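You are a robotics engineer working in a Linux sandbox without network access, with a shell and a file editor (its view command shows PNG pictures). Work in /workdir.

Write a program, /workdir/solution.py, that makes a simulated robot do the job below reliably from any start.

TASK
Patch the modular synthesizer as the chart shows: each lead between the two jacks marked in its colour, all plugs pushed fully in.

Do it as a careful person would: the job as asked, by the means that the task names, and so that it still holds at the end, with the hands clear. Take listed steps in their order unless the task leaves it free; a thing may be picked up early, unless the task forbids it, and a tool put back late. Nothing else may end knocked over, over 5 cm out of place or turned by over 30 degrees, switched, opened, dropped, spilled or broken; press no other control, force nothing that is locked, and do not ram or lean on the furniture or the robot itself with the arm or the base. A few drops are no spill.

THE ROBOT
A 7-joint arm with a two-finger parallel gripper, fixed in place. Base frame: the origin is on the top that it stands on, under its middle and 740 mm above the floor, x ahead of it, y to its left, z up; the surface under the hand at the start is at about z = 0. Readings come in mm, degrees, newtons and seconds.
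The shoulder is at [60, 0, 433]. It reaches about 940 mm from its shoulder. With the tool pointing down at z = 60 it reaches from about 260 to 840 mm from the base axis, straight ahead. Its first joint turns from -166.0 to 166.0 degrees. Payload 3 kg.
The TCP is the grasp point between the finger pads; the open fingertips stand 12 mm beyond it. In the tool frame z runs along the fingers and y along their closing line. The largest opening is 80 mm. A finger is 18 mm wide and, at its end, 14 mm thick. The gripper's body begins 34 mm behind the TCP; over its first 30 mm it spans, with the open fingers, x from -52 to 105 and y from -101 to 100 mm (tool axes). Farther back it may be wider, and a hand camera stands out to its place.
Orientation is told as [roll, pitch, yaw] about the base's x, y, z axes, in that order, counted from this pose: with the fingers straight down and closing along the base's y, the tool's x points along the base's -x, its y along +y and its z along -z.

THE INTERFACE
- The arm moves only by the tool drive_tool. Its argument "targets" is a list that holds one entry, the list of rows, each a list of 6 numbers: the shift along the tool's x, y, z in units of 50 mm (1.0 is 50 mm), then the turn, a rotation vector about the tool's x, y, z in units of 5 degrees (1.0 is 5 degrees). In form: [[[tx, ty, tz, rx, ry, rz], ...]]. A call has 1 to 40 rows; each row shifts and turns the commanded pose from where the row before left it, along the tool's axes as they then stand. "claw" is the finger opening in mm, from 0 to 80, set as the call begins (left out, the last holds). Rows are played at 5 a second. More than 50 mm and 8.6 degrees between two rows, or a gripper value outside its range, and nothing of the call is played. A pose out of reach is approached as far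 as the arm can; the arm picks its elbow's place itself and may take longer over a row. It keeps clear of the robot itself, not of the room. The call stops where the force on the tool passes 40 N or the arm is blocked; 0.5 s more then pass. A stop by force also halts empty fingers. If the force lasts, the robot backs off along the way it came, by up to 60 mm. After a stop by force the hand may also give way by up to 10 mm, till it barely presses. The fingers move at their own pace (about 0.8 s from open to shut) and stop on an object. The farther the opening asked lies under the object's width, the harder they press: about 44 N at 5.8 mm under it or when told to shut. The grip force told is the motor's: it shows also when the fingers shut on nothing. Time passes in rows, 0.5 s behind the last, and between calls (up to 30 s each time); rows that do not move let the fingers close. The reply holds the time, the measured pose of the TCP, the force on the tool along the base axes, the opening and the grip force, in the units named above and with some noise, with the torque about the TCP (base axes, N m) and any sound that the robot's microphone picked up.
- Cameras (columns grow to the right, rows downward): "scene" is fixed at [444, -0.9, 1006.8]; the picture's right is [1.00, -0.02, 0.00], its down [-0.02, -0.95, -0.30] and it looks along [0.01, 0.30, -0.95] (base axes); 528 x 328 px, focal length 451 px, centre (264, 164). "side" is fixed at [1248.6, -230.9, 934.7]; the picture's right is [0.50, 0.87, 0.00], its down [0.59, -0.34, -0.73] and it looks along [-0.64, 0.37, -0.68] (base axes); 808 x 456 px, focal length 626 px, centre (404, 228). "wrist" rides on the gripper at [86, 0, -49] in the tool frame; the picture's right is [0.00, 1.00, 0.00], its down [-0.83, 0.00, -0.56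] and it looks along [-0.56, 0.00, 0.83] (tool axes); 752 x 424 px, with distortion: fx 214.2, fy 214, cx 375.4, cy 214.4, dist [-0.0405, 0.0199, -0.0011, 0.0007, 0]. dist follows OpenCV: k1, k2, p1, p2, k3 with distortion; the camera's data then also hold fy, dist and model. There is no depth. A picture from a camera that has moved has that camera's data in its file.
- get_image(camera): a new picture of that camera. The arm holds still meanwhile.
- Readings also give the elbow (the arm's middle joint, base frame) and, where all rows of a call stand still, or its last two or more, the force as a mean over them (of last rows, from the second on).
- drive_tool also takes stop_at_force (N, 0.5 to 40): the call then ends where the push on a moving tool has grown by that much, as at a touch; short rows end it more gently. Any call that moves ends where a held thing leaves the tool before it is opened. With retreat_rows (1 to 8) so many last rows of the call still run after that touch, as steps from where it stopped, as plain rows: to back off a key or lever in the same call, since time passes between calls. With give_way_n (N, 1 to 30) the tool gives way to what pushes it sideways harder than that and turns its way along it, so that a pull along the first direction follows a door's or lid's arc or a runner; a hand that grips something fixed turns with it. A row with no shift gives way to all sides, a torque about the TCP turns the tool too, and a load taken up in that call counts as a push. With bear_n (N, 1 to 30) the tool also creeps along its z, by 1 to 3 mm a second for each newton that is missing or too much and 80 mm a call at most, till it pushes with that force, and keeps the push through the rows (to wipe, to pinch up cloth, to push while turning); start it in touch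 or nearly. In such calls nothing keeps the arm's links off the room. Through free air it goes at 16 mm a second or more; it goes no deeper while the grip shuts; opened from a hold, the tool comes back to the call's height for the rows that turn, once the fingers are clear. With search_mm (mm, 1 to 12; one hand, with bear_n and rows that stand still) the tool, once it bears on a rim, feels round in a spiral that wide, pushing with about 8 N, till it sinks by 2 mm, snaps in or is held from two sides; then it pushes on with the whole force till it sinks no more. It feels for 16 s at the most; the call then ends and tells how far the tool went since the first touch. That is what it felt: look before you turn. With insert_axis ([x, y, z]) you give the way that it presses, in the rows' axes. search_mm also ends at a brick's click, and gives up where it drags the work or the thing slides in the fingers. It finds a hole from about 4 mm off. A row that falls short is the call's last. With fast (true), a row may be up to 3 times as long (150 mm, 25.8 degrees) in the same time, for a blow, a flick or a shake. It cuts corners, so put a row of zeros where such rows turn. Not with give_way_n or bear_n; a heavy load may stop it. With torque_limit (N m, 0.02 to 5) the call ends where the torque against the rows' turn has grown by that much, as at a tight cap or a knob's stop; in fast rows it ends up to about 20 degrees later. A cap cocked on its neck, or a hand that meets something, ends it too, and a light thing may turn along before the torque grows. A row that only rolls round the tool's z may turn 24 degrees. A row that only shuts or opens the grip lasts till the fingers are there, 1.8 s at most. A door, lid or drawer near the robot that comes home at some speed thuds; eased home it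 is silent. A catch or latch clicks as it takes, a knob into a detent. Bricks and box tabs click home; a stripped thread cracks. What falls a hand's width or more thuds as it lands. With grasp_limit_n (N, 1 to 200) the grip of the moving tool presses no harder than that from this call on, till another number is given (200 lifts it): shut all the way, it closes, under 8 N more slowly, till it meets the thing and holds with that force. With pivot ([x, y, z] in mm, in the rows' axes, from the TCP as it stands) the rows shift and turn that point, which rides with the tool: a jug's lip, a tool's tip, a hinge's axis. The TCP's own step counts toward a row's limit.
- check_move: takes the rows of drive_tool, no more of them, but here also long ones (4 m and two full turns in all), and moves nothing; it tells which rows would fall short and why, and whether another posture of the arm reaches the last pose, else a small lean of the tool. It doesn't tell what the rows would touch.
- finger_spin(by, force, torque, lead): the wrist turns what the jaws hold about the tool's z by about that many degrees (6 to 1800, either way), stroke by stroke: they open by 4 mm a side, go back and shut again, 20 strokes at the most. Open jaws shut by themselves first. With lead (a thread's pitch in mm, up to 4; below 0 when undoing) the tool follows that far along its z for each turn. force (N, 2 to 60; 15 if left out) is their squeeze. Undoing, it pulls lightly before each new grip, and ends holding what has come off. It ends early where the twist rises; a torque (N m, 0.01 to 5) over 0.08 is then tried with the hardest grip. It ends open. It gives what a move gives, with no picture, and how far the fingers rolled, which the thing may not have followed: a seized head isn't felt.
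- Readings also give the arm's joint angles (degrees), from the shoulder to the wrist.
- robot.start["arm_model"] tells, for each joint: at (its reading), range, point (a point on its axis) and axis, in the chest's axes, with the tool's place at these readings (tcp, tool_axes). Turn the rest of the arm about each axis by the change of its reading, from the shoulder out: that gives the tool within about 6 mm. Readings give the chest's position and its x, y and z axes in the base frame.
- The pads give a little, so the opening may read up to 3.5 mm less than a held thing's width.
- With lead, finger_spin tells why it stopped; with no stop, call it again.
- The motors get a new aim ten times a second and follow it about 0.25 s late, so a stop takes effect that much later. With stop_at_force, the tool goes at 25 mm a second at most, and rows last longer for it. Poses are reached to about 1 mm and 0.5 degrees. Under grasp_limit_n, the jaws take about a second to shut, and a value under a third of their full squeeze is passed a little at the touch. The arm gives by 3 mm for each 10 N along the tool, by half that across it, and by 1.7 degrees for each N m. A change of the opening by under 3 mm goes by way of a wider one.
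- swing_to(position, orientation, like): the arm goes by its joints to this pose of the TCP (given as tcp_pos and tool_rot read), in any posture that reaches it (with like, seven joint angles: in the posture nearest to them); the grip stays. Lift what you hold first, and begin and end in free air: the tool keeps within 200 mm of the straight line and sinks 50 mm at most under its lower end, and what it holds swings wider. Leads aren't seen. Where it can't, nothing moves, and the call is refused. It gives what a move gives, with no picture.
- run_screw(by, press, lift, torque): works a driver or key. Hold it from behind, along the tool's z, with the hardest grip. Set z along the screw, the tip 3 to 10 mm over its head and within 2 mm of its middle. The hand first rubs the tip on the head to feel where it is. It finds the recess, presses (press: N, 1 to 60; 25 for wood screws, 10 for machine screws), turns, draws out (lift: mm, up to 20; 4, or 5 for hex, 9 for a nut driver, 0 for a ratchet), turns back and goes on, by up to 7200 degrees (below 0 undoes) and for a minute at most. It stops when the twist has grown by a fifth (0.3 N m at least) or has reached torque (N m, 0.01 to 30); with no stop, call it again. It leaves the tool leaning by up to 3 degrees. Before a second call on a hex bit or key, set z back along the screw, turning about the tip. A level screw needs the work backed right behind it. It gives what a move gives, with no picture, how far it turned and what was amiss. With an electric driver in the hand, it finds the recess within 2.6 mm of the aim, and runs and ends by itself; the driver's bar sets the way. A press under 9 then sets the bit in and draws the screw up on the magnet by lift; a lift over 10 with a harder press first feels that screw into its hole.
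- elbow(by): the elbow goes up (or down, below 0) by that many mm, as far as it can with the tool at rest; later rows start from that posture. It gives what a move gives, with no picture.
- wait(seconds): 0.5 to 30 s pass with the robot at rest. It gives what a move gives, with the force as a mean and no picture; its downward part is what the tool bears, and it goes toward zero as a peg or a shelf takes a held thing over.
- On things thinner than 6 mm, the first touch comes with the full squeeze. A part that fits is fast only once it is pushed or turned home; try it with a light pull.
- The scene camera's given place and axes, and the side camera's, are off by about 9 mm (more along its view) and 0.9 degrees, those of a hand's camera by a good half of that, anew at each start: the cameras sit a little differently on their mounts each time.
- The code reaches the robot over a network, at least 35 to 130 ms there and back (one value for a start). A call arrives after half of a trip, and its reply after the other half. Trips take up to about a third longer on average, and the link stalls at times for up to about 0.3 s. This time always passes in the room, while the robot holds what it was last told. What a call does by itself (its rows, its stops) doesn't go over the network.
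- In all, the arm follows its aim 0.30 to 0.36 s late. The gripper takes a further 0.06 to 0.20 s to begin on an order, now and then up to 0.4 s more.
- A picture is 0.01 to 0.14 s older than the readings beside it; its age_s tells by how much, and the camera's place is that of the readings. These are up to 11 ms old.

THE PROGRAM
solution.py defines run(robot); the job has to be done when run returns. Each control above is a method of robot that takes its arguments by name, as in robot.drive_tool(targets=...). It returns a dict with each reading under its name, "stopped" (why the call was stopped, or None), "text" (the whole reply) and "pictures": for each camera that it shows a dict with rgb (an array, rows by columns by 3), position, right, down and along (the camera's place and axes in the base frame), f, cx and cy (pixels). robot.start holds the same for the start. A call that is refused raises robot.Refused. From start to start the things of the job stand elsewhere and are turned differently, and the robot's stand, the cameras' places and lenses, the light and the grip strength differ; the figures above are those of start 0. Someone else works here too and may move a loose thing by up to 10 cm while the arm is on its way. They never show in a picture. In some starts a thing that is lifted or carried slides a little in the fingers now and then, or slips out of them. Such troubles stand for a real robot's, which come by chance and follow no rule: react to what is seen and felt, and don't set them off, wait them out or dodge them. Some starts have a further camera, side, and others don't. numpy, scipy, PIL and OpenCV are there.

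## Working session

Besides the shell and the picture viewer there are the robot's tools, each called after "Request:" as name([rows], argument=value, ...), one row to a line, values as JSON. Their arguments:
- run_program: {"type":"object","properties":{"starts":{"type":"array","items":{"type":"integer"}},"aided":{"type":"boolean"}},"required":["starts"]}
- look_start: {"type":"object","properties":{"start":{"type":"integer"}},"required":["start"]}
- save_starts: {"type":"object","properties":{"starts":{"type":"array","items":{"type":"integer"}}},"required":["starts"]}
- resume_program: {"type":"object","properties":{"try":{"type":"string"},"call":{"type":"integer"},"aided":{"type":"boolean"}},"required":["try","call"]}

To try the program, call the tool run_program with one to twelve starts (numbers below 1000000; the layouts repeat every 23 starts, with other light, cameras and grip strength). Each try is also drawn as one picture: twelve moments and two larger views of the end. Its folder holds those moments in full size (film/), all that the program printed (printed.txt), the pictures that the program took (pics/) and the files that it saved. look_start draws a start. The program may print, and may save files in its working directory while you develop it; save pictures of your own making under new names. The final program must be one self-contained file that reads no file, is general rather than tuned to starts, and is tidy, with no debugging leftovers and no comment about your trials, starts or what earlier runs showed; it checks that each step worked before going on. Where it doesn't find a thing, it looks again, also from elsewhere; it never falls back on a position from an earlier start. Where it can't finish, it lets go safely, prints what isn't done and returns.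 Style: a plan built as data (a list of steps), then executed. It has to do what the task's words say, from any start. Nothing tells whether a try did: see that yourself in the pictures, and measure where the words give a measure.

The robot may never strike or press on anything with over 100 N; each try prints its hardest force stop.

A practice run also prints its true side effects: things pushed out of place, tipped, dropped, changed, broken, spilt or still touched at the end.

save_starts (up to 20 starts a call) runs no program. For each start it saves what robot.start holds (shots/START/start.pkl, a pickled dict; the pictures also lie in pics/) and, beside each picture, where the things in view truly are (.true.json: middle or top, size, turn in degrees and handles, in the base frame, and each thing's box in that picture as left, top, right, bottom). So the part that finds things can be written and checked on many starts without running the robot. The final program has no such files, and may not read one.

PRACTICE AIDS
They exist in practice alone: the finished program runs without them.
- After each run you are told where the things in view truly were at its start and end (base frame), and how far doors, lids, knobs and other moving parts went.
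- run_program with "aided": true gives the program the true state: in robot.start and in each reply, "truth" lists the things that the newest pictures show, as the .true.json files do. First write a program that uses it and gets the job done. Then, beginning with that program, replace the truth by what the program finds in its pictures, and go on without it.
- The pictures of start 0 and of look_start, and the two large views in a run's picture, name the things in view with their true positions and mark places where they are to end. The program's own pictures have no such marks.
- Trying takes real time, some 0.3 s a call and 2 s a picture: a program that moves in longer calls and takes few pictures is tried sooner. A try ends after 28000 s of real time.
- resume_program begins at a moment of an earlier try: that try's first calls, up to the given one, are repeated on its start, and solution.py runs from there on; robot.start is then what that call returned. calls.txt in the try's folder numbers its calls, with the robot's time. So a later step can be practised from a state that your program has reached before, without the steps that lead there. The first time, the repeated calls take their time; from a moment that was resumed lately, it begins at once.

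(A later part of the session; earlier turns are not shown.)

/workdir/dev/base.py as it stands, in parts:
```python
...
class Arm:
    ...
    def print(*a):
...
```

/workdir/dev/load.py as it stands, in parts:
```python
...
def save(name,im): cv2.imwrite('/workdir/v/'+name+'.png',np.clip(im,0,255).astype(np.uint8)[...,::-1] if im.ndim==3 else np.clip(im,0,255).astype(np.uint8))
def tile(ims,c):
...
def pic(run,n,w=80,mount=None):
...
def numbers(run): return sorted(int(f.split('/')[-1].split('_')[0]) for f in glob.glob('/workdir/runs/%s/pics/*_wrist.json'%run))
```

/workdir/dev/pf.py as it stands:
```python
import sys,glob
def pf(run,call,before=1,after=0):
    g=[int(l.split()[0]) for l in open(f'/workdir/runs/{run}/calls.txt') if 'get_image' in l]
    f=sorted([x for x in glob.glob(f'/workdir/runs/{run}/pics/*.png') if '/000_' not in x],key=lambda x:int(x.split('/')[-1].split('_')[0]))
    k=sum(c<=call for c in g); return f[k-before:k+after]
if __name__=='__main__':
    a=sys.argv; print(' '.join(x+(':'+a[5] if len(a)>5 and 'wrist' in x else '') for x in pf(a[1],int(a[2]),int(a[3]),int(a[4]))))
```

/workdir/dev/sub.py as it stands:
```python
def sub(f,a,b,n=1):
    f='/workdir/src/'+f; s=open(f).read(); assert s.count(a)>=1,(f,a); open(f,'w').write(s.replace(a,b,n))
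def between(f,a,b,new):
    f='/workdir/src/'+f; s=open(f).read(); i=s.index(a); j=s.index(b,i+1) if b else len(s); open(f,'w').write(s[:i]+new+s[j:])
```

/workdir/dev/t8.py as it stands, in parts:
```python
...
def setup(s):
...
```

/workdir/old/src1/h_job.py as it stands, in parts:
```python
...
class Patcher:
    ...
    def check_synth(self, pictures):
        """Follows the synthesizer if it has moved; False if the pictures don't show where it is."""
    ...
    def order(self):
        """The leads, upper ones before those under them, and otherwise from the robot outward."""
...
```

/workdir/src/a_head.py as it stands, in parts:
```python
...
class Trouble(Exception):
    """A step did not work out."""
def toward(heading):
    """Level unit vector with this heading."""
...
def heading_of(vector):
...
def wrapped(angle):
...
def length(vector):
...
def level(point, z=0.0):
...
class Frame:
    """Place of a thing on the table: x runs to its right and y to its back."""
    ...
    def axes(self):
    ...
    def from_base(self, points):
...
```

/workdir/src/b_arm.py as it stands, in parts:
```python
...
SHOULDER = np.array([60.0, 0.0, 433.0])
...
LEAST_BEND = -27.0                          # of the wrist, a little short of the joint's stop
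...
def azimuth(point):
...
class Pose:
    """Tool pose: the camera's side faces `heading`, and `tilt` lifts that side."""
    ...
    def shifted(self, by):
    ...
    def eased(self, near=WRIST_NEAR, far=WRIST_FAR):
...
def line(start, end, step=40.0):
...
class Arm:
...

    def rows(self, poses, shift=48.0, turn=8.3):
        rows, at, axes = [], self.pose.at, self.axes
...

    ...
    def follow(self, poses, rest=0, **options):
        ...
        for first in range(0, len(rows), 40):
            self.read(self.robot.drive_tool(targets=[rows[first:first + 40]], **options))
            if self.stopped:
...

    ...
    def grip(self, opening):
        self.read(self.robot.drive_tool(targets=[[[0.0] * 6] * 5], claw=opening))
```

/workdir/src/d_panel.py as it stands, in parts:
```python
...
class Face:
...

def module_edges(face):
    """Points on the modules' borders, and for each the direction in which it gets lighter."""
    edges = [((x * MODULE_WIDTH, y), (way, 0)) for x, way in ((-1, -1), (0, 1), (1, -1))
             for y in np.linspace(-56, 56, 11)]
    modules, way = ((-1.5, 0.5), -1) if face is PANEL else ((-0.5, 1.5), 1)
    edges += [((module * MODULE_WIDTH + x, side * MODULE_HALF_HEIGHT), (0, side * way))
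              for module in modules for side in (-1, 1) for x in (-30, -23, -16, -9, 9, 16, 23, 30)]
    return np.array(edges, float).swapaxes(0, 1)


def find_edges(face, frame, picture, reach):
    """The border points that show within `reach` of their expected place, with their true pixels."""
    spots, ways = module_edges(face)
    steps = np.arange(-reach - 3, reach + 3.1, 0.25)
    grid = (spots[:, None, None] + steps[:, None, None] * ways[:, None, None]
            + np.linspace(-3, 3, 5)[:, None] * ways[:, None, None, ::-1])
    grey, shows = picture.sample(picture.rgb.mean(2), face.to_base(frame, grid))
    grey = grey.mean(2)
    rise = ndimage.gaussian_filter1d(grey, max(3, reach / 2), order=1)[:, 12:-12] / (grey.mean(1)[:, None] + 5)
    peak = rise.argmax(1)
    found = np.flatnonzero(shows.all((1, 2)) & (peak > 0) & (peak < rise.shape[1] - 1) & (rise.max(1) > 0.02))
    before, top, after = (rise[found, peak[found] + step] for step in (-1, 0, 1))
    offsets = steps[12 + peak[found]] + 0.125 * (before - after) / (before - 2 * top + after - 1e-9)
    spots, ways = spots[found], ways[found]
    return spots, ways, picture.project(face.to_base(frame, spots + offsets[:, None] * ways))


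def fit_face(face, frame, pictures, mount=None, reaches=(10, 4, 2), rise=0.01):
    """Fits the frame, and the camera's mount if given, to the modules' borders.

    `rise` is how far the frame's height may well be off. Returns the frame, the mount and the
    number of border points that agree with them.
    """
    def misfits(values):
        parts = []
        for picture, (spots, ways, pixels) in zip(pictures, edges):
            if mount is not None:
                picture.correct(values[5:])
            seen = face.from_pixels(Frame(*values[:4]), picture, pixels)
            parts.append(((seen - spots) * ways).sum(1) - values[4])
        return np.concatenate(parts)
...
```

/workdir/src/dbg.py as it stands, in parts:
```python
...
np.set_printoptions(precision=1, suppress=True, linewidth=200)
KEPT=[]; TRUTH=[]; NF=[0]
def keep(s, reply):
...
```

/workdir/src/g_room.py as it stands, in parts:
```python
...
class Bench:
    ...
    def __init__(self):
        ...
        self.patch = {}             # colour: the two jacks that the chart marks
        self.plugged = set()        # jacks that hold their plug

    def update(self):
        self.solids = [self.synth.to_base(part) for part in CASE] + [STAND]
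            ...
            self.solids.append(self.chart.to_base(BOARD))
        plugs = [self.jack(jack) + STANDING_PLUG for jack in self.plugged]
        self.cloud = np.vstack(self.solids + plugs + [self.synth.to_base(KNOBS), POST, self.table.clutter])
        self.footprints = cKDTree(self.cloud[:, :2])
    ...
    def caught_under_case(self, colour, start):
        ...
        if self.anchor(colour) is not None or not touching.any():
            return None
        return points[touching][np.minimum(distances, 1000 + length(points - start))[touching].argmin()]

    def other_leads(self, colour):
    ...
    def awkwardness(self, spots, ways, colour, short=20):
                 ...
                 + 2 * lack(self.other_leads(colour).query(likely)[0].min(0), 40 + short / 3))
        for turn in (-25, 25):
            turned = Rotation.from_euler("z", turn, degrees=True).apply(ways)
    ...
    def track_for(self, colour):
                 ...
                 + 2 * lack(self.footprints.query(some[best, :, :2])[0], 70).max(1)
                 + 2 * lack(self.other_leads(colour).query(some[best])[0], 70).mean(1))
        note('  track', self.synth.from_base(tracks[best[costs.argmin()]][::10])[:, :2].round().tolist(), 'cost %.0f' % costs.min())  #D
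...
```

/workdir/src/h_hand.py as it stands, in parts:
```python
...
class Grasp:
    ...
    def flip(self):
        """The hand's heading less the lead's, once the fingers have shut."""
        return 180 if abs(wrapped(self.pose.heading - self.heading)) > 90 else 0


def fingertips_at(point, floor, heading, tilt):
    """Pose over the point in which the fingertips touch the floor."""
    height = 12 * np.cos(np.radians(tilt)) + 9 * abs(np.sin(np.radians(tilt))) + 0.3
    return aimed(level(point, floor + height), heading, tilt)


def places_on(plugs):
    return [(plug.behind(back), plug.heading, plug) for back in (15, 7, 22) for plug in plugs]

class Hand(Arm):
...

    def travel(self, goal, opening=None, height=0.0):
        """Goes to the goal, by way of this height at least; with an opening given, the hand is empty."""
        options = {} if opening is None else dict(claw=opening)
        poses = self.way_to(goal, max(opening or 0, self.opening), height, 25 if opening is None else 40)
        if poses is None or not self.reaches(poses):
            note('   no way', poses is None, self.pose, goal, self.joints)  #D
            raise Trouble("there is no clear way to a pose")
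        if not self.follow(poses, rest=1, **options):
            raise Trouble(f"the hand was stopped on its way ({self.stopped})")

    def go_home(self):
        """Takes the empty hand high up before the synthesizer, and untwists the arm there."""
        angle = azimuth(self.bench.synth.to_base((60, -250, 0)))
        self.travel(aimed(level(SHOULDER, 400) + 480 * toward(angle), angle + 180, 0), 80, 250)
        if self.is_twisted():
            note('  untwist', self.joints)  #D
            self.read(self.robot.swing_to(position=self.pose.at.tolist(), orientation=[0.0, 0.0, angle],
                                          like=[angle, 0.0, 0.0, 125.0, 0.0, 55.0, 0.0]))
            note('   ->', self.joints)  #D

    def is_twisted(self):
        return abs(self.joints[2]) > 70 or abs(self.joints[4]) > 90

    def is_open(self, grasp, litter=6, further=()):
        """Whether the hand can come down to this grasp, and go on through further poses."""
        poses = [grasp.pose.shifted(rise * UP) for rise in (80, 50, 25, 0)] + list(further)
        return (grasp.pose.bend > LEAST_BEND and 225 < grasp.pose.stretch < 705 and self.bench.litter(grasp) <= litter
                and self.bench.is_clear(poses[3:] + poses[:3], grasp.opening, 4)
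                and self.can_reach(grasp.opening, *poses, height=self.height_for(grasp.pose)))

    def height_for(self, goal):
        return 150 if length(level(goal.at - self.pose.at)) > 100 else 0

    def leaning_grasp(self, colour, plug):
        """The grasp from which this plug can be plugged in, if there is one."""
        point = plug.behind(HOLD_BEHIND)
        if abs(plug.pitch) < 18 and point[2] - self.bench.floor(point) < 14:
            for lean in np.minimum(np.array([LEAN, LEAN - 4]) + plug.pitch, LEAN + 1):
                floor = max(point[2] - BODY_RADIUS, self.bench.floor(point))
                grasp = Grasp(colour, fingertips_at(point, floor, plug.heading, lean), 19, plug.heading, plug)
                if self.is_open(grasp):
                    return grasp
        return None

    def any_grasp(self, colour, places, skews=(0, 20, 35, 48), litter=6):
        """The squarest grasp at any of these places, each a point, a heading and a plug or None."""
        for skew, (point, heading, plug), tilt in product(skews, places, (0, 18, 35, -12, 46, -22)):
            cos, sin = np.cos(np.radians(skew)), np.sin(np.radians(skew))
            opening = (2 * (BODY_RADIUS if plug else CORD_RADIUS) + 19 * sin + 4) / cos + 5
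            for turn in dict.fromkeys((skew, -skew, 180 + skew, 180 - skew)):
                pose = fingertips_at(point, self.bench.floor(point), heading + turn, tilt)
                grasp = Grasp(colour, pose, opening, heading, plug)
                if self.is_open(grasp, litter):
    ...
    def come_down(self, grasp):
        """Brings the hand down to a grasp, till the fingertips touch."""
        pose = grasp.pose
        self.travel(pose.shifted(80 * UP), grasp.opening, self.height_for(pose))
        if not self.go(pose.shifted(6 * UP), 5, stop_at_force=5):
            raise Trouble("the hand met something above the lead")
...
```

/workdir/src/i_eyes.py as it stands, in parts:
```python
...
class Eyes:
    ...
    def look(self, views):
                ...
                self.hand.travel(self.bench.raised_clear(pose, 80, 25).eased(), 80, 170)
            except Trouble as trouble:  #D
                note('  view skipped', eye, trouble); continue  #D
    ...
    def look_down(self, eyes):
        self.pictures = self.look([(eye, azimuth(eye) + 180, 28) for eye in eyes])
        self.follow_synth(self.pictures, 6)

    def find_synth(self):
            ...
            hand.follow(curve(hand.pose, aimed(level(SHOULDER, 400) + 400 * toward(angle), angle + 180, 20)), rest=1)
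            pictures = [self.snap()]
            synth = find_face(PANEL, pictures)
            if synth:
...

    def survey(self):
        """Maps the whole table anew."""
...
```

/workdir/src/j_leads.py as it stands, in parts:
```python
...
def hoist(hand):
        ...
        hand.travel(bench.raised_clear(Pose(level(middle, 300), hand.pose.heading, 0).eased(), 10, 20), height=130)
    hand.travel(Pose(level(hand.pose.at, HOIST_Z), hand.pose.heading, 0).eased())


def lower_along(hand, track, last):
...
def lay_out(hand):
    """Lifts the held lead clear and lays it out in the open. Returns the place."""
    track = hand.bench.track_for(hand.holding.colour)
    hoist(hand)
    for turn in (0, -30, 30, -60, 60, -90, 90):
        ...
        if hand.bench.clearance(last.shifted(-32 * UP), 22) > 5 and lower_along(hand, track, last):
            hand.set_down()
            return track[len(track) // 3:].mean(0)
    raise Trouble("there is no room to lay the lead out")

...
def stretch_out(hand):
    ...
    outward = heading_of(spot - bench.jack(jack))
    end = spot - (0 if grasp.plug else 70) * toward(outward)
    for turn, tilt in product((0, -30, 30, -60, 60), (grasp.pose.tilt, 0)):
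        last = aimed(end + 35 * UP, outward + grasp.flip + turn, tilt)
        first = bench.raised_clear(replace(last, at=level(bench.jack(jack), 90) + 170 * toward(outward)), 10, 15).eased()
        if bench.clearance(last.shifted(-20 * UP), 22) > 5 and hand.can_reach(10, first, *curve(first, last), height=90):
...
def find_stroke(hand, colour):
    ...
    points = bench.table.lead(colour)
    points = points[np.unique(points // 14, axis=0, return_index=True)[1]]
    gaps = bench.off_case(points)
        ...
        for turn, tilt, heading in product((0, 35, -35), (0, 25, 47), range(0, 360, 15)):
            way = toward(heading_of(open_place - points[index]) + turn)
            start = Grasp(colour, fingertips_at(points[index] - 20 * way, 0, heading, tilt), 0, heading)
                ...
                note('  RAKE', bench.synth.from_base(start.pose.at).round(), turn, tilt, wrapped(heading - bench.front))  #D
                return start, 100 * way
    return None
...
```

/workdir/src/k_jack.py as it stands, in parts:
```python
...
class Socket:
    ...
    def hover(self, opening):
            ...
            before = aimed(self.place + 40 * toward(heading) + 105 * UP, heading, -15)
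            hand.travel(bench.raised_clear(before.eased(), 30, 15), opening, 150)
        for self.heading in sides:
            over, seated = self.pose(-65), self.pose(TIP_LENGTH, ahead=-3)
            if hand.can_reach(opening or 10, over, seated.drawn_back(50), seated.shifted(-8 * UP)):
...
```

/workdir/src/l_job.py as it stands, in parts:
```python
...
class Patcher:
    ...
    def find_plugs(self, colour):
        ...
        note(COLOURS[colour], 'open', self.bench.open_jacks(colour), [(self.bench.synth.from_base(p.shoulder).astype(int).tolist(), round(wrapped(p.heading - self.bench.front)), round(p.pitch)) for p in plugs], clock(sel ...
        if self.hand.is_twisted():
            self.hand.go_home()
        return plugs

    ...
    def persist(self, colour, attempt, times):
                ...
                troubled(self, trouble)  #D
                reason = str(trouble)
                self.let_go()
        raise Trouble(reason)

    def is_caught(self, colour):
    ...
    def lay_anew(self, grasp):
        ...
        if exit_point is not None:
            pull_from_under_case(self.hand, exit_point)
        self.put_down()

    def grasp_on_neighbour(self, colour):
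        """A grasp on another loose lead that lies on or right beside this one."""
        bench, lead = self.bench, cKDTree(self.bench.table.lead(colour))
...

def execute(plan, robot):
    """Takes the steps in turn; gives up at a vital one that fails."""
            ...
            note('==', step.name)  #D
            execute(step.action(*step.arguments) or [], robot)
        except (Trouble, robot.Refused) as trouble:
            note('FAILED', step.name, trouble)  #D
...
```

View /workdir/v/a.png

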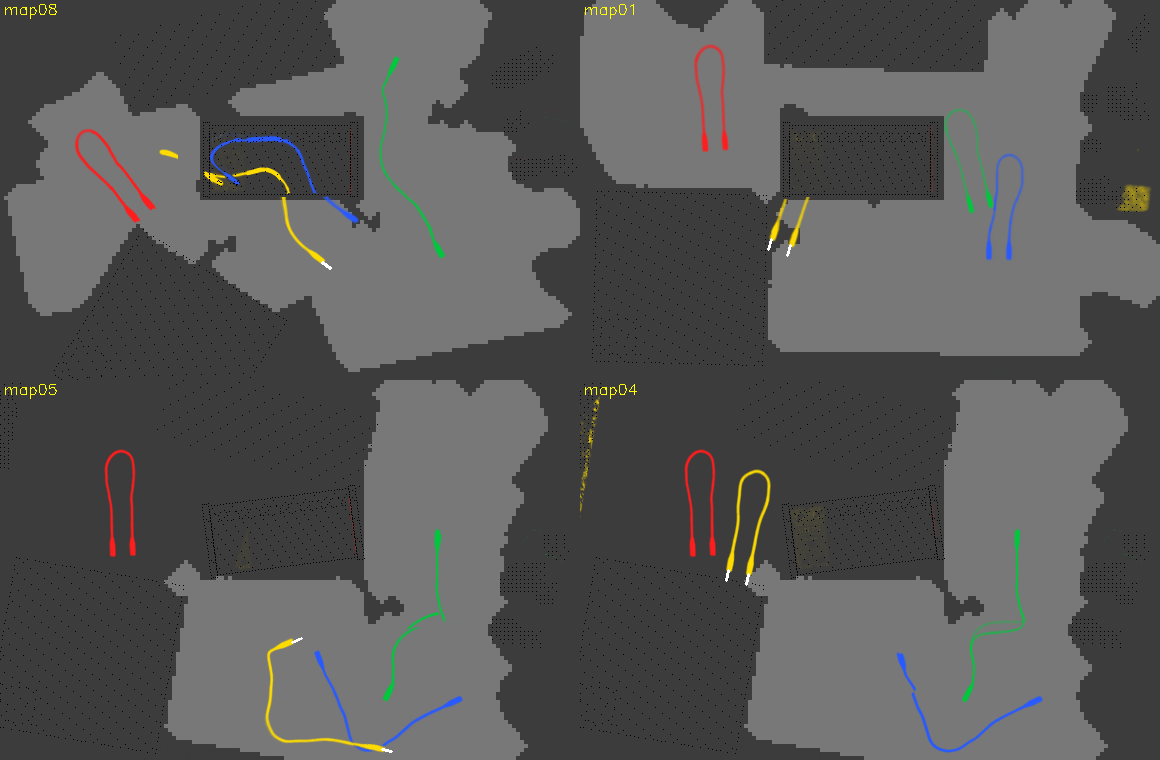

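```bash
cd /workdir && cat > dev/t13.py <<'EOF'
exec(open('/workdir/dev/load.py').read())
ims=[]
for run,fr,first in (('018_start20',None,0),('018_start17',Frame(297,312,19.6),70),('017_start5',None,150),('017_start13',None,250)):
    fr=fr or Frame(*pickle.load(open(f'runs/{run}/state.pkl','rb'))['synth']); out=[]
    for n in [n for n in numbers(run) if n>first]:
        p=pic(run,n,9); e=fr.from_base(p.eye)
        if not(p.axes[2,2]>-0.35 and 100<e[2]<260 and abs(e[0])<200 and -230<e[1]<-80 and p.axes[:,2]@fr.axes[1]>0.5): continue
        f,_,a=fit_face(PANEL,fr,[p],reaches=(6,2,2),rise=3)
        s,w,px=find_edges(PANEL,f,p,2); ok=abs(((PANEL.from_pixels(f,p,px)-s)*w).sum(1))<0.8
        out.append((n,e.astype(int).tolist(),int((ok&(w[:,0]!=0)).sum()),int((ok&(w[:,1]!=0)&(s[:,1]<0)).sum()),int((ok&(w[:,1]!=0)&(s[:,1]>0)).sum())))
        if run[2]=='8' and len(ims)<4:
            im=p.rgb.copy()
            for q,o in zip(px,ok): cv2.circle(im,tuple(np.rint(q).astype(int)),2,(0,255,0) if o else (255,0,0),-1)
            ims.append(im)
    print(run,out)
save('a',tile(ims,2))
EOF
python3 dev/t13.py
```

```text
018_start20 [(160, [-42, -113, 118], 10, 8, 4), (208, [-15, -123, 114], 20, 8, 7), (395, [37, -138, 116], 31, 16, 2)]
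018_start17 [(150, [53, -167, 120], 33, 14, 1), (283, [52, -172, 120], 33, 15, 5), (400, [52, -172, 120], 31, 15, 0), (535, [53, -172, 120], 33, 15, 5)]
017_start5 []
017_start13 []
```

View /workdir/v/a.png

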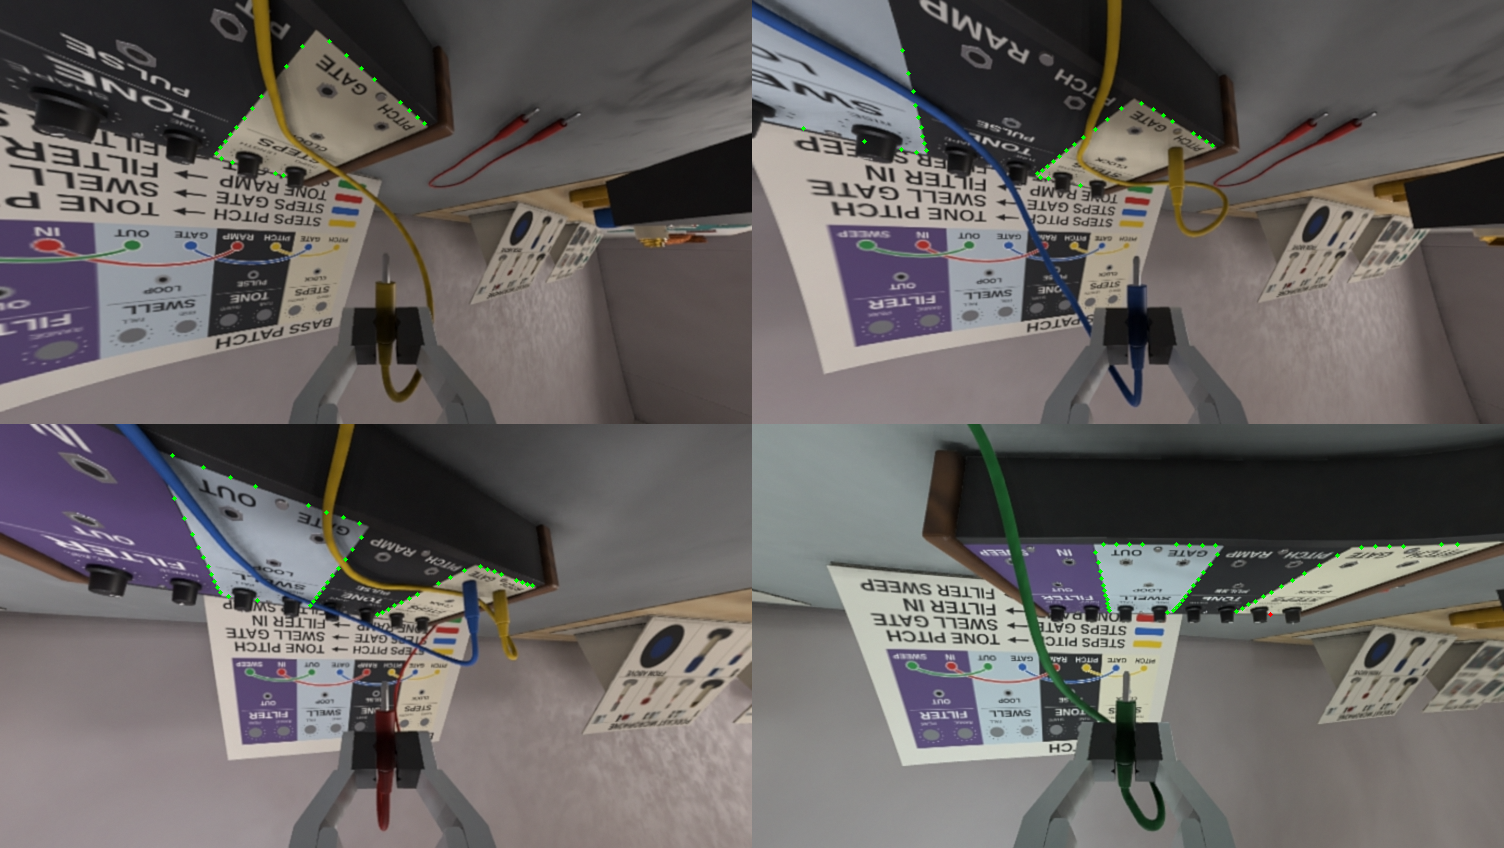

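```bash
cd /workdir && cat > /tmp/e1.py <<'EOF'
exec(open('/workdir/dev/sub.py').read())
between('d_panel.py','def module_edges',None,'''def module_edges(face):
    """Points on the modules' borders, and for each the direction in which it gets lighter."""
    upright = ((-2, 1), (-1, -1), (0, 1), (1, -1))[face is DRAWING:]
    edges = [((x * MODULE_WIDTH, y), (way, 0)) for x, way in upright for y in np.linspace(-56, 56, 11)]
    modules, way = ((-1.5, 0.5, 1.5), -1) if face is PANEL else ((-0.5, 1.5), 1)
    edges += [((module * MODULE_WIDTH + x, side * MODULE_HALF_HEIGHT), (0, side * way))
              for module in modules for side in (-1, 1) for x in (-30, -23, -16, -9, 9, 16, 23, 30)]
    return np.array(edges, float).swapaxes(0, 1)


def find_edges(face, frame, picture, reach):
    """Which border points show within `reach` of their expected place, and their true pixels."""
    spots, ways = module_edges(face)
    steps = np.arange(-reach - 3, reach + 3.1, 0.25)
    grid = (spots[:, None, None] + steps[:, None, None] * ways[:, None, None]
            + np.linspace(-3, 3, 5)[:, None] * ways[:, None, None, ::-1])
    grey, shows = picture.sample(picture.rgb.mean(2), face.to_base(frame, grid))
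    grey = grey.mean(2)
    rise = ndimage.gaussian_filter1d(grey, max(3, reach / 2), order=1)[:, 12:-12] / (grey.mean(1)[:, None] + 5)
    peak = rise.argmax(1)
    found = np.flatnonzero(shows.all((1, 2)) & (peak > 0) & (peak < rise.shape[1] - 1) & (rise.max(1) > 0.02))
    before, top, after = (rise[found, peak[found] + step] for step in (-1, 0, 1))
    offsets = steps[12 + peak[found]] + 0.125 * (before - after) / (before - 2 * top + after - 1e-9)
    return found, picture.project(face.to_base(frame, spots[found] + offsets[:, None] * ways[found]))


def fit_face(face, frame, pictures, mount=None, reaches=(10, 4, 2), rise=0.01):
    """Fits the frame, and the camera's mount if given, to the modules' borders.

    `rise` is how far the frame's height may well be off. Returns the frame and the mount. The frame is
    None unless the upright borders and the front borders that are in view both agree with it.
    """
    def misfits(values):
        parts = []
        for picture, (found, pixels) in zip(pictures, edges):
            if mount is not None:
                picture.correct(values[5:])
            seen = face.from_pixels(Frame(*values[:4]), picture, pixels)
            parts.append(((seen - spots[found]) * ways[found]).sum(1) - values[4])
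        return np.concatenate(parts)

    spots, ways = module_edges(face)
    values = np.r_[frame.x, frame.y, frame.yaw, 0, 0, [] if mount is None else mount]
    spread = np.array([rise, 0.5, 15, 15, 20, 1.5, 1.5, 1.5, 0.5, 1.5, 1.5])[:len(values) - 3]
    for reach in reaches:
        edges = [find_edges(face, Frame(*values[:4]), picture, reach) for picture in pictures]
        values = least_squares(lambda v: np.r_[misfits(v) * 10 / reach, v[3:] / spread], values,
                               loss="soft_l1" if reach > 4 else "cauchy", f_scale=1.5).x
    frame = Frame(*values[:4])
    agreeing = np.concatenate([found for found, _ in edges])[abs(misfits(values)) < reaches[-1] / 2]
    in_view = sum(picture.sample(picture.rgb, face.to_base(frame, spots))[1] for picture in pictures)
    share = min(kind[agreeing].sum() / max(in_view[kind].sum(), 12)
                for kind in (ways[:, 0] != 0, spots[:, 1] == -MODULE_HALF_HEIGHT))
    SHARE[:] = [share, np.concatenate([f for f, _ in edges]), misfits(values)]  #D
    return frame if share > 0.48 else None, values[5:]


def locate_face(face, pictures, reaches=(12, 5, 2)):
    """Frame of the thing that bears this face, wherever it is in the pictures; None if they don't tell."""
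    rough = find_face(face, pictures)
    return rough and fit_face(face, rough, pictures, reaches=reaches)[0]


''')
sub('dbg.py','KEPT=[];','SHARE=[0]; KEPT=[];')
between('i_eyes.py','            pictures = [self.snap()]\n            synth = find_face','    def survey','''            synth = locate_face(PANEL, [self.snap()], (12, 6))
            if synth:
                bench.synth, bench.table = synth, TableMap(synth)
                bench.update()
                return
        raise Trouble("the synthesizer is not to be seen")

    def find_chart(self):
        for aside in (0, 120, -120):
            self.pictures = self.look_at(self.bench.synth, [((aside, -110, 340), -90, -28)])
            self.bench.chart = locate_face(DRAWING, self.pictures, (12, 6))
            if self.bench.chart:
                self.bench.update()
                return
        raise Trouble("the chart is not to be seen")

    def calibrate(self):
        """Measures the panel and the camera's mount together, from views all round."""
        bench = self.bench
        for height in (210, 250, 230):
            pictures = self.look_at(bench.synth, [((0, -150, height), -90, -10), ((20, -40, height), -5, 30),
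                                                  ((0, -40, height + 100), -100, 25), ((-20, -40, height), -185, 30)])
            synth, mount = fit_face(PANEL, bench.synth, pictures, self.mount, (14, 8, 4, 2))
            note('calibrate', synth and np.array([synth.x, synth.y, synth.yaw]), mount, '%.2f' % SHARE[0])  #D
            if synth:
                bench.synth, self.mount = synth, mount
                bench.update()
                return
            self.find_synth()
        raise Trouble("the panel could not be measured")

    def read_chart(self):
        """Notes which jacks bear a dot of which colour in the chart's drawing."""
        bench, picture = self.bench, self.pictures[0]
        dots = JACKS[:, None] + np.array(list(product((-2, 0, 2), repeat=2)))
        for aside in (80, -80, 0):
            picture.correct(self.mount)
            bench.chart = locate_face(DRAWING, [picture]) or bench.chart
            bench.update()
            cover, shows = picture.sample(picture.cover, DRAWING.to_base(bench.chart, dots))
            marks = (cover * shows[..., None]).mean(1) > 0.5
            if (marks.sum(0) == 2).all():
                bench.patch = {colour: np.flatnonzero(marked).tolist() for colour, marked in enumerate(marks.T)}
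                note('patch', bench.patch)  #D
                return
            picture, = self.look_at(bench.chart, [((aside, -310, 320), -90, -25)])
        raise Trouble("the chart could not be read")

    def follow_synth(self, pictures, tolerance):
        """Notes where the synthesizer is if it has moved by over the tolerance; False if the pictures don't tell."""
        bench = self.bench
        synth = fit_face(PANEL, bench.synth, pictures, reaches=(6, 2))[0] or locate_face(PANEL, pictures)
        if synth and length(PANEL.to_base(synth, JACKS) - PANEL.to_base(bench.synth, JACKS)).max() > tolerance:
            note('  synth moved', np.array([synth.x - bench.synth.x, synth.y - bench.synth.y, synth.yaw - bench.synth.yaw]), '%.2f' % SHARE[0])  #D
            bench.synth = synth
            bench.update()
        return synth is not None

    def jacks_in(self, picture):
        """Where the jacks are for the arm in its present posture, or None if the picture doesn't tell."""
        synth = self.follow_synth([picture], 3) and fit_face(PANEL, self.bench.synth, [picture], None, (6, 2, 2), 3)[0]
        note('  local' if synth else '  NO local', synth and PANEL.to_base(synth, JACKS[3]) - self.bench.jack(3), '%.2f' % SHARE[0])  #D
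        return PANEL.to_base(synth, JACKS) if synth else None

''')
EOF
python3 /tmp/e1.py; cat > dev/t14.py <<'EOF'
exec(open('/workdir/dev/load.py').read())
R=[]
for run in ['017_start0','017_start5','017_start13','018_start17','018_start18','018_start3','018_start20']:
    N=numbers(run); z=np.zeros(9); k=0
    while not (f:=locate_face(PANEL,[pic(run,N[k],80,z)],(12,6))): k+=1
    a=SHARE[0]; c=locate_face(DRAWING,[pic(run,N[k+1],80,z)],(12,6)); b=SHARE[0]
    f2,m=fit_face(PANEL,f,[pic(run,n,80,z) for n in N[k+2:k+6]],z,(14,8,4,2)); d=SHARE[0]; R.append(SHARE[1:])
    c=locate_face(DRAWING,[pic(run,N[k+1],80,m)])
    print(run,k,'%.2f %.2f %.2f %.2f'%(a,b,d,SHARE[0]),np.array([f2.x,f2.y,f2.yaw]),m-pickle.load(open(f'runs/{run}/state.pkl','rb'))['mount'])
i=np.concatenate([r[0] for r in R]); e=np.concatenate([r[1] for r in R])
print([round(float(np.median(e[(i//11==k)&(i<44)])),2) for k in range(4)],[round(float(np.median(e[((i-44)//8==k)])),2) for k in range(6)])
run='018_start17'
for ns in ((76,79),(83,86),(118,121),(125,128),(150,),(283,)):
    P=[pic(run,n) for n in ns]
    for fr in (Frame(297.2,299.5,14.5),Frame(305.7,288.5,19.5)):
        f=fit_face(PANEL,fr,P,reaches=(6,2))[0]; print(ns,f and np.array([f.x,f.y,f.yaw]),'%.2f'%SHARE[0],end=' ')
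    t=time.time(); f=locate_face(PANEL,P); print(f and np.array([f.x,f.y,f.yaw]),'%.2f %.1fs'%(SHARE[0],time.time()-t))
run='018_start20'
for n in (160,208,395):
    f=fit_face(PANEL,Frame(409.8,63.6,-57.6),[pic(run,n,9)],None,(6,2,2),3)[0]; print(f,'%.2f'%SHARE[0],locate_face(PANEL,[pic(run,n,9)]))
EOF
python3 dev/t14.py
```

```text
017_start0 0 0.88 0.83 0.96 0.75 [440.3 350.2  -2.6] [-0.2  0.2 -0.9  0.1  0.3 -0.2  0.3  0.6 -0.2]
017_start5 0 0.79 0.79 0.97 0.97 [444.  322.5  11.6] [-0.3  1.  -0.8  0.2  0.2  0.1  0.4  0.2 -0.1]
017_start13 0 0.79 0.79 0.98 0.98 [ 535.4 -106.5  -64.3] [ 0.3  0.3  0.2  0.2  0.   0.1 -0.1  0.1 -0.5]
018_start17 0 0.83 0.67 0.97 0.67 [297.  299.5  14.6] [-0.1  0.4  0.6  0.1  0.2 -0.  -0.3  0.5 -0.1]
018_start18 0 0.67 0.87 0.95 0.90 [ 221.2 -303.8  -88.8] [ 0.3  0.6 -1.1  0.2  0.1  0.2  0.5  0.4 -0.3]
018_start3 1 0.71 0.94 0.99 0.94 [ 267.1 -294.9  -80.7] [ 0.2 -0.1  0.2 -0.   0.3  0.2 -0.1  1.3  0.1]
018_start20 1 0.71 0.67 0.98 0.97 [409.9  63.6 -57.6] [-0.  -0.   0.4  0.1  0.2 -0.  -0.1  0.9 -0.5]
[0.06, -0.04, 0.09, 0.23] [-0.08, -0.16, -0.12, -0.14, 0.02, -0.01]
(76, 79) None 0.00 (76, 79) None 0.00 [297.7 311.8  19.5] 0.97 0.3s
(83, 86) [297.3 311.7  19.5] 0.66 (83, 86) None 0.03 [297.2 311.8  19.5] 0.96 0.2s
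(118, 121) None 0.00 (118, 121) None 0.00 None 0.00 0.1s
(125, 128) None 0.00 (125, 128) None 0.00 [297.7 311.5  19.5] 1.00 0.3s
(150,) None 0.21 (150,) None 0.00 None 0.00 0.2s
(283,) None 0.29 (283,) None 0.00 [297.3 311.8  19.4] 0.96 0.2s
Frame(x=np.float64(409.14068240112994), y=np.float64(63.24552226682056), yaw=np.float64(-57.56900057522481), z=np.float64(-0.3345063876883295)) 0.67 None
Frame(x=np.float64(409.1937790507261), y=np.float64(63.16853309692567), yaw=np.float64(-57.60188649044137), z=np.float64(-0.21189821850862792)) 0.67 None
Frame(x=np.float64(409.2811137077569), y=np.float64(63.691839512335754), yaw=np.float64(-57.61932192740829), z=np.float64(-0.6039012275765329)) 0.70 None
```

```bash
cd /workdir && cat > /tmp/e2.py <<'EOF'
exec(open('/workdir/dev/sub.py').read())
# arm: one place for refusals, and the swing
sub('b_arm.py','''    def rows(self, poses''','''    def order(self, control, **arguments):
        try:
            self.read(control(**arguments))
        except self.robot.Refused as refusal:
            raise Trouble(f"the robot refused a move ({refusal})") from None

    def rows(self, poses''')
sub('b_arm.py','self.read(self.robot.drive_tool(targets=[rows[first:first + 40]], **options))','self.order(self.robot.drive_tool, targets=[rows[first:first + 40]], **options)')
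sub('b_arm.py','''        self.read(self.robot.drive_tool(targets=[[[0.0] * 6] * 5], claw=opening))
''','''        self.order(self.robot.drive_tool, targets=[[[0.0] * 6] * 5], claw=opening)

    def is_twisted(self):
        return abs(self.joints[2]) > 70 or abs(self.joints[4]) > 80

    def swing(self, pose):
        """Goes to a pose by the joints, so that the elbow ends on top and the forearm untwisted."""
        angle = azimuth(pose.at)
        self.order(self.robot.swing_to, position=pose.at.tolist(),
                   orientation=Rotation.from_matrix(pose.axes * [-1, 1, -1]).as_euler("xyz", degrees=True).tolist(),
                   like=[angle, 10.0, 0.0, 135.0, 0.0, 35.0, float(angle + 180 - pose.heading)])
''')
between('h_hand.py','    def travel(','    def height_for','''    def travel(self, goal, opening=None, height=0.0):
        """Goes to the goal, by way of this height at least; with an opening given, the hand is empty."""
        options = {} if opening is None else dict(claw=opening)
        for may_untwist in (True, False):
            poses = self.way_to(goal, max(opening or 0, self.opening), height, 25 if opening is None else 40)
            if poses and self.reaches(poses):
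                break
            note('   no way', poses is None, self.pose.at, round(self.pose.heading), round(self.pose.tilt), goal.at, round(goal.heading), round(goal.tilt), self.joints)  #D
            if not (poses and may_untwist and self.untwist()):
                raise Trouble("there is no clear way to a pose")
        if not self.follow(poses, rest=1, **options):
            raise Trouble(f"the hand was stopped on its way ({self.stopped})")

    def untwist(self):
        """If the arm is twisted, rises into free air and swings it straight there. Returns whether it did."""
        if not self.is_twisted():
            return False
        note('  untwist', self.pose.at, self.joints)  #D
        for z in (150, 120, 90):
            poses = line(self.pose, replace(self.pose, at=level(self.pose.at, z)).eased(225, 700), 20)
            if z > self.pose.at[2] and self.bench.is_clear(poses, self.opening, 2) and self.reaches(poses):
                self.follow(poses)
                break
        goal = Pose(level(self.pose.at, max(self.pose.at[2], 190)), self.pose.heading, 0).eased()
        if self.bench.clearance(self.pose, self.opening) < 15 or not self.stays_slack([goal]):
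            return False
        self.swing(self.bench.raised_clear(goal, self.opening, 27))
        note('   ->', self.joints, self.stopped)  #D
        return True

    def go_home(self):
        """Takes the empty hand high up before the synthesizer."""
        angle = azimuth(self.bench.synth.to_base((60, -250, 0)))
        self.travel(aimed(level(SHOULDER, 400) + 480 * toward(angle), angle + 180, 0), 80, 250)

    def is_open(self, grasp, litter=6, further=()):
        """Whether the hand can come down to this grasp, and go on through further poses."""
        if grasp.pose.bend < LEAST_BEND or not 225 < grasp.pose.stretch < 705:
            return False
        poses = [*grasp.approach, grasp.pose, *further]
        return (self.bench.is_clear(poses[3:] + poses[:3], grasp.opening, 4) and self.bench.litter(grasp) <= litter
                and self.can_reach(grasp.opening, *poses, height=self.height_for(grasp.pose)))

''')
sub('h_hand.py','''        return 180 if abs(wrapped(self.pose.heading - self.heading)) > 90 else 0
''','''        return 180 if abs(wrapped(self.pose.heading - self.heading)) > 90 else 0

    @cached_property
    def approach(self):
        return [self.pose.shifted(rise * UP).eased(near, 705) for rise, near in ((80, 228), (50, 224), (20, 0))]


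def opening_for(radius, skew):
    """How far the fingers open to come down over a lead that runs askew between them."""
    return (2 * radius + 19 * abs(np.sin(np.radians(skew))) + 4) / np.cos(np.radians(skew)) + 5.5
''')
between('h_hand.py','            for lean in np.minimum','        return None\n\n    def any_grasp','''            floor = max(point[2] - BODY_RADIUS, self.bench.floor(point))
            for skew, lean in product((0, 9, -9, 18, -18, 27, -27), (LEAN, LEAN - 4)):
                pose = fingertips_at(point, floor, plug.heading + skew, min(lean + plug.pitch, LEAN + 1))
                grasp = Grasp(colour, pose, opening_for(BODY_RADIUS, skew), plug.heading, plug)
                if self.is_open(grasp):
                    if skew: note('  leaning skew', skew, lean)  #D
                    return grasp
''')
between('h_hand.py','            cos, sin = np.cos(np.radians(skew)), np.sin(np.radians(skew))\n            opening','            for turn in dict','')
sub('h_hand.py','grasp = Grasp(colour, pose, opening, heading, plug)','grasp = Grasp(colour, pose, opening_for(BODY_RADIUS if plug else CORD_RADIUS, skew), heading, plug)')
sub('h_hand.py','''        pose = grasp.pose
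        self.travel(pose.shifted(80 * UP), grasp.opening, self.height_for(pose))
        if not self.go(pose.shifted(6 * UP), 5, stop_at_force=5):''','''        pose, (high, _, low) = grasp.pose, grasp.approach
        self.travel(high, grasp.opening, self.height_for(pose))
        if not self.follow(line(high, low, 5) + line(low, pose.shifted(6 * UP), 5), stop_at_force=5):''')
sub('g_room.py','''        plugs = [self.jack(jack) + STANDING_PLUG for jack in self.plugged]
        self.cloud = np.vstack(self.solids + plugs + [''','''        self.solids += [self.jack(jack) + STANDING_PLUG for jack in self.plugged]
        self.cloud = np.vstack(self.solids + [''')
sub('g_room.py','''        self.plugged = set()        # jacks that hold their plug
''','''        self.plugged = set()        # jacks that hold their plug
        self.tried = []             # colour and place of each plug that has been put down
''')
sub('g_room.py','''        for turn in (-25, 25):''','''        costs += sum(lack(length(spots - place), 70) for tried, place in self.tried if tried == colour and short > 20)
        for turn in (-25, 25):''')
sub('g_room.py','+ 2 * lack(self.other_leads(colour).query(some[best])[0], 70).mean(1))','+ lack(self.other_leads(colour).query(some[best])[0], 60).mean(1))')
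sub('j_leads.py','''            hand.set_down()
            return track[len''','''            hand.set_down()
            hand.bench.tried.append((colour, track[-1]))
            return track[len''')
sub('j_leads.py','''    track = hand.bench.track_for(hand.holding.colour)
''','''    colour = hand.holding.colour
    track = hand.bench.track_for(colour)
''')
sub('j_leads.py','''    hand.travel(Pose(level(hand.pose.at, HOIST_Z), hand.pose.heading, 0).eased())
''','''    hand.travel(Pose(level(hand.pose.at, HOIST_Z), hand.pose.heading, 0).eased())
    hand.untwist()
''')
sub('j_leads.py','''    end = spot - (0 if grasp.plug else 70) * toward(outward)
''','''    end = spot - (0 if grasp.plug else 70) * toward(outward)
    bench.tried.append((grasp.colour, spot))
    hand.untwist()
''')
sub('k_jack.py','''            hand.travel(bench.raised_clear(before.eased(), 30, 15), opening, 150)
''','''            hand.travel(bench.raised_clear(before.eased(), 30, 15), opening, 150)
            hand.untwist()
''')
sub('l_job.py','''        if self.hand.is_twisted():
            self.hand.go_home()
''','''        self.hand.untwist()
''')
sub('l_job.py','''                reason = str(trouble)
                self.let_go()
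''','''                reason = str(trouble)
                self.let_go()
                self.eyes.check_synth()
''')
sub('l_job.py','''            pull_from_under_case(self.hand, exit_point)
        self.put_down()
''','''            pull_from_under_case(self.hand, exit_point)
        self.put_down()
        if exit_point is not None:
            self.eyes.check_synth()
''')
sub('i_eyes.py','''    def jacks_in(''','''    def check_synth(self):
        """Looks whether the synthesizer has been moved."""
        for eye in ((30, -130, 350), (130, -60, 420), (-80, -60, 420)):
            if self.look_down([self.bench.synth.to_base(eye)]):
                return
        raise Trouble("the synthesizer is not to be seen")

    def jacks_in(''')
sub('i_eyes.py','''        self.pictures = self.look([(eye, azimuth(eye) + 180, 28) for eye in eyes])
        self.follow_synth(self.pictures, 6)''','''        """Takes new pictures of the table. Returns whether they show the synthesizer."""
        self.pictures = self.look([(eye, azimuth(eye) + 180, 28) for eye in eyes])
        return self.follow_synth(self.pictures, 3.5)''')
sub('l_job.py','def execute(plan, robot):','def execute(plan):')
sub('l_job.py','or [], robot)','or [])')
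sub('l_job.py','except (Trouble, robot.Refused) as trouble:','except Trouble as trouble:')
sub('l_job.py','    execute(plan, robot)','    execute(plan)')
between('j_leads.py','    points = points[np.unique(points // 14','            way = toward(heading_of(open_place','''    points = points[np.unique(points // 9, axis=0, return_index=True)[1]]
    gaps = bench.off_case(points)
    open_place = bench.synth.to_base((100, -220, 0))
    for index in abs(gaps - 0.8 * gaps.max(initial=0)).argsort()[:40]:
        for turn, tilt, heading in product((0, 35, -35), (0, 25, 38, 50), range(0, 360, 12)):
''')
sub('j_leads.py','''                return start, 100 * way''','''                return start, 100 * way''')
EOF
python3 /tmp/e2.py; dev/build.sh; cat > dev/t15.py <<'EOF'
__name__='x'; exec(open('/workdir/dev/t8.py').read())
pt=setup(18); b=pt.bench; h=pt.hand; L=[]
def cr(op,*poses,height=0):
    p=poses[3]; L.append((b.synth.from_base(p.at)[:2].round().tolist(),round(wrapped(heading_of(poses[-1].at-p.at)-b.front)),round(wrapped(p.heading-b.front)),p.tilt,'bend',round(p.bend),round(poses[-1].bend),'str',round(p.stretch),'q7',round(azimuth(p.at)+180-p.heading),'cl',round(b.clearance(p,0)))); return False
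h.can_reach=cr; t=time.time(); find_stroke(h,0); print(len(L),time.time()-t)
for l in L[::max(1,len(L)//25)]: print(*l)
print([b.synth.from_base(p.shoulder) for p in pt.eyes.loose_plugs(0)], b.synth.from_base(SHOULDER), b.synth.from_base([[145,-120,0],[-195,-120,0]]))
EOF
python3 dev/t15.py
```

```text
1779 solution.py
0 1.4690210819244385
[array([-137.8, -172.4,    5.5]), array([-176., -160.,    5.])] [-307.9 -153.9  433. ] [[-185.9  -71.8    0. ]
 [-194.1 -411.7    0. ]]
```

```bash
cd /workdir && cat > dev/t16.py <<'EOF'
__name__='x'; exec(open('/workdir/dev/t8.py').read())
pt=setup(18); b=pt.bench; h=pt.hand
for y in (-100,-130,-150,-165,-175,-185,-195):
    row=[]
    for x in (-165,-155,-145,-130,-115,-90,-60):
        best=(-99,)
        for hd,t in product(range(0,360,6),range(-30,66,5)):
            p=fingertips_at(b.synth.to_base((x,y,0)),0,b.front+hd,t)
            if p.bend>-28 and p.stretch>222: best=max(best,(round(b.clearance(p,0)),hd,t))
        row.append(str(best).replace(' ','').ljust(14))
    print(y,*row)
EOF
python3 dev/t16.py; python3 dev/mont.py v/a.png 2 1 shots/18/pics/000_scene.png $(ls shots/18/pics/*side.png 2>/dev/null) $(python3 dev/pf.py 018_start18 42 3 0)
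```

```text
-100 (-9,270,40)    (-7,216,65)    (-4,216,65)    (-1,210,65)    (2,204,65)     (12,198,65)    (17,180,25)   
-130 (-1,228,65)    (1,228,65)     (2,228,65)     (10,222,65)    (16,216,65)    (28,210,65)    (28,210,65)   
-150 (4,240,65)     (9,234,65)     (12,234,65)    (21,228,65)    (26,222,65)    (28,222,65)    (28,222,65)   
-165 (13,246,65)    (18,240,65)    (19,240,65)    (27,234,65)    (28,228,65)    (28,228,65)    (28,228,65)   
-175 (20,246,65)    (22,246,65)    (27,240,65)    (28,240,65)    (28,240,65)    (28,240,65)    (28,348,20)   
-185 (26,252,65)    (27,252,65)    (28,246,65)    (28,246,65)    (28,246,65)    (28,246,65)    (28,354,30)   
-195 (28,258,65)    (28,258,65)    (28,258,65)    (28,264,65)    (28,258,65)    (28,258,65)    (28,354,35)   
```

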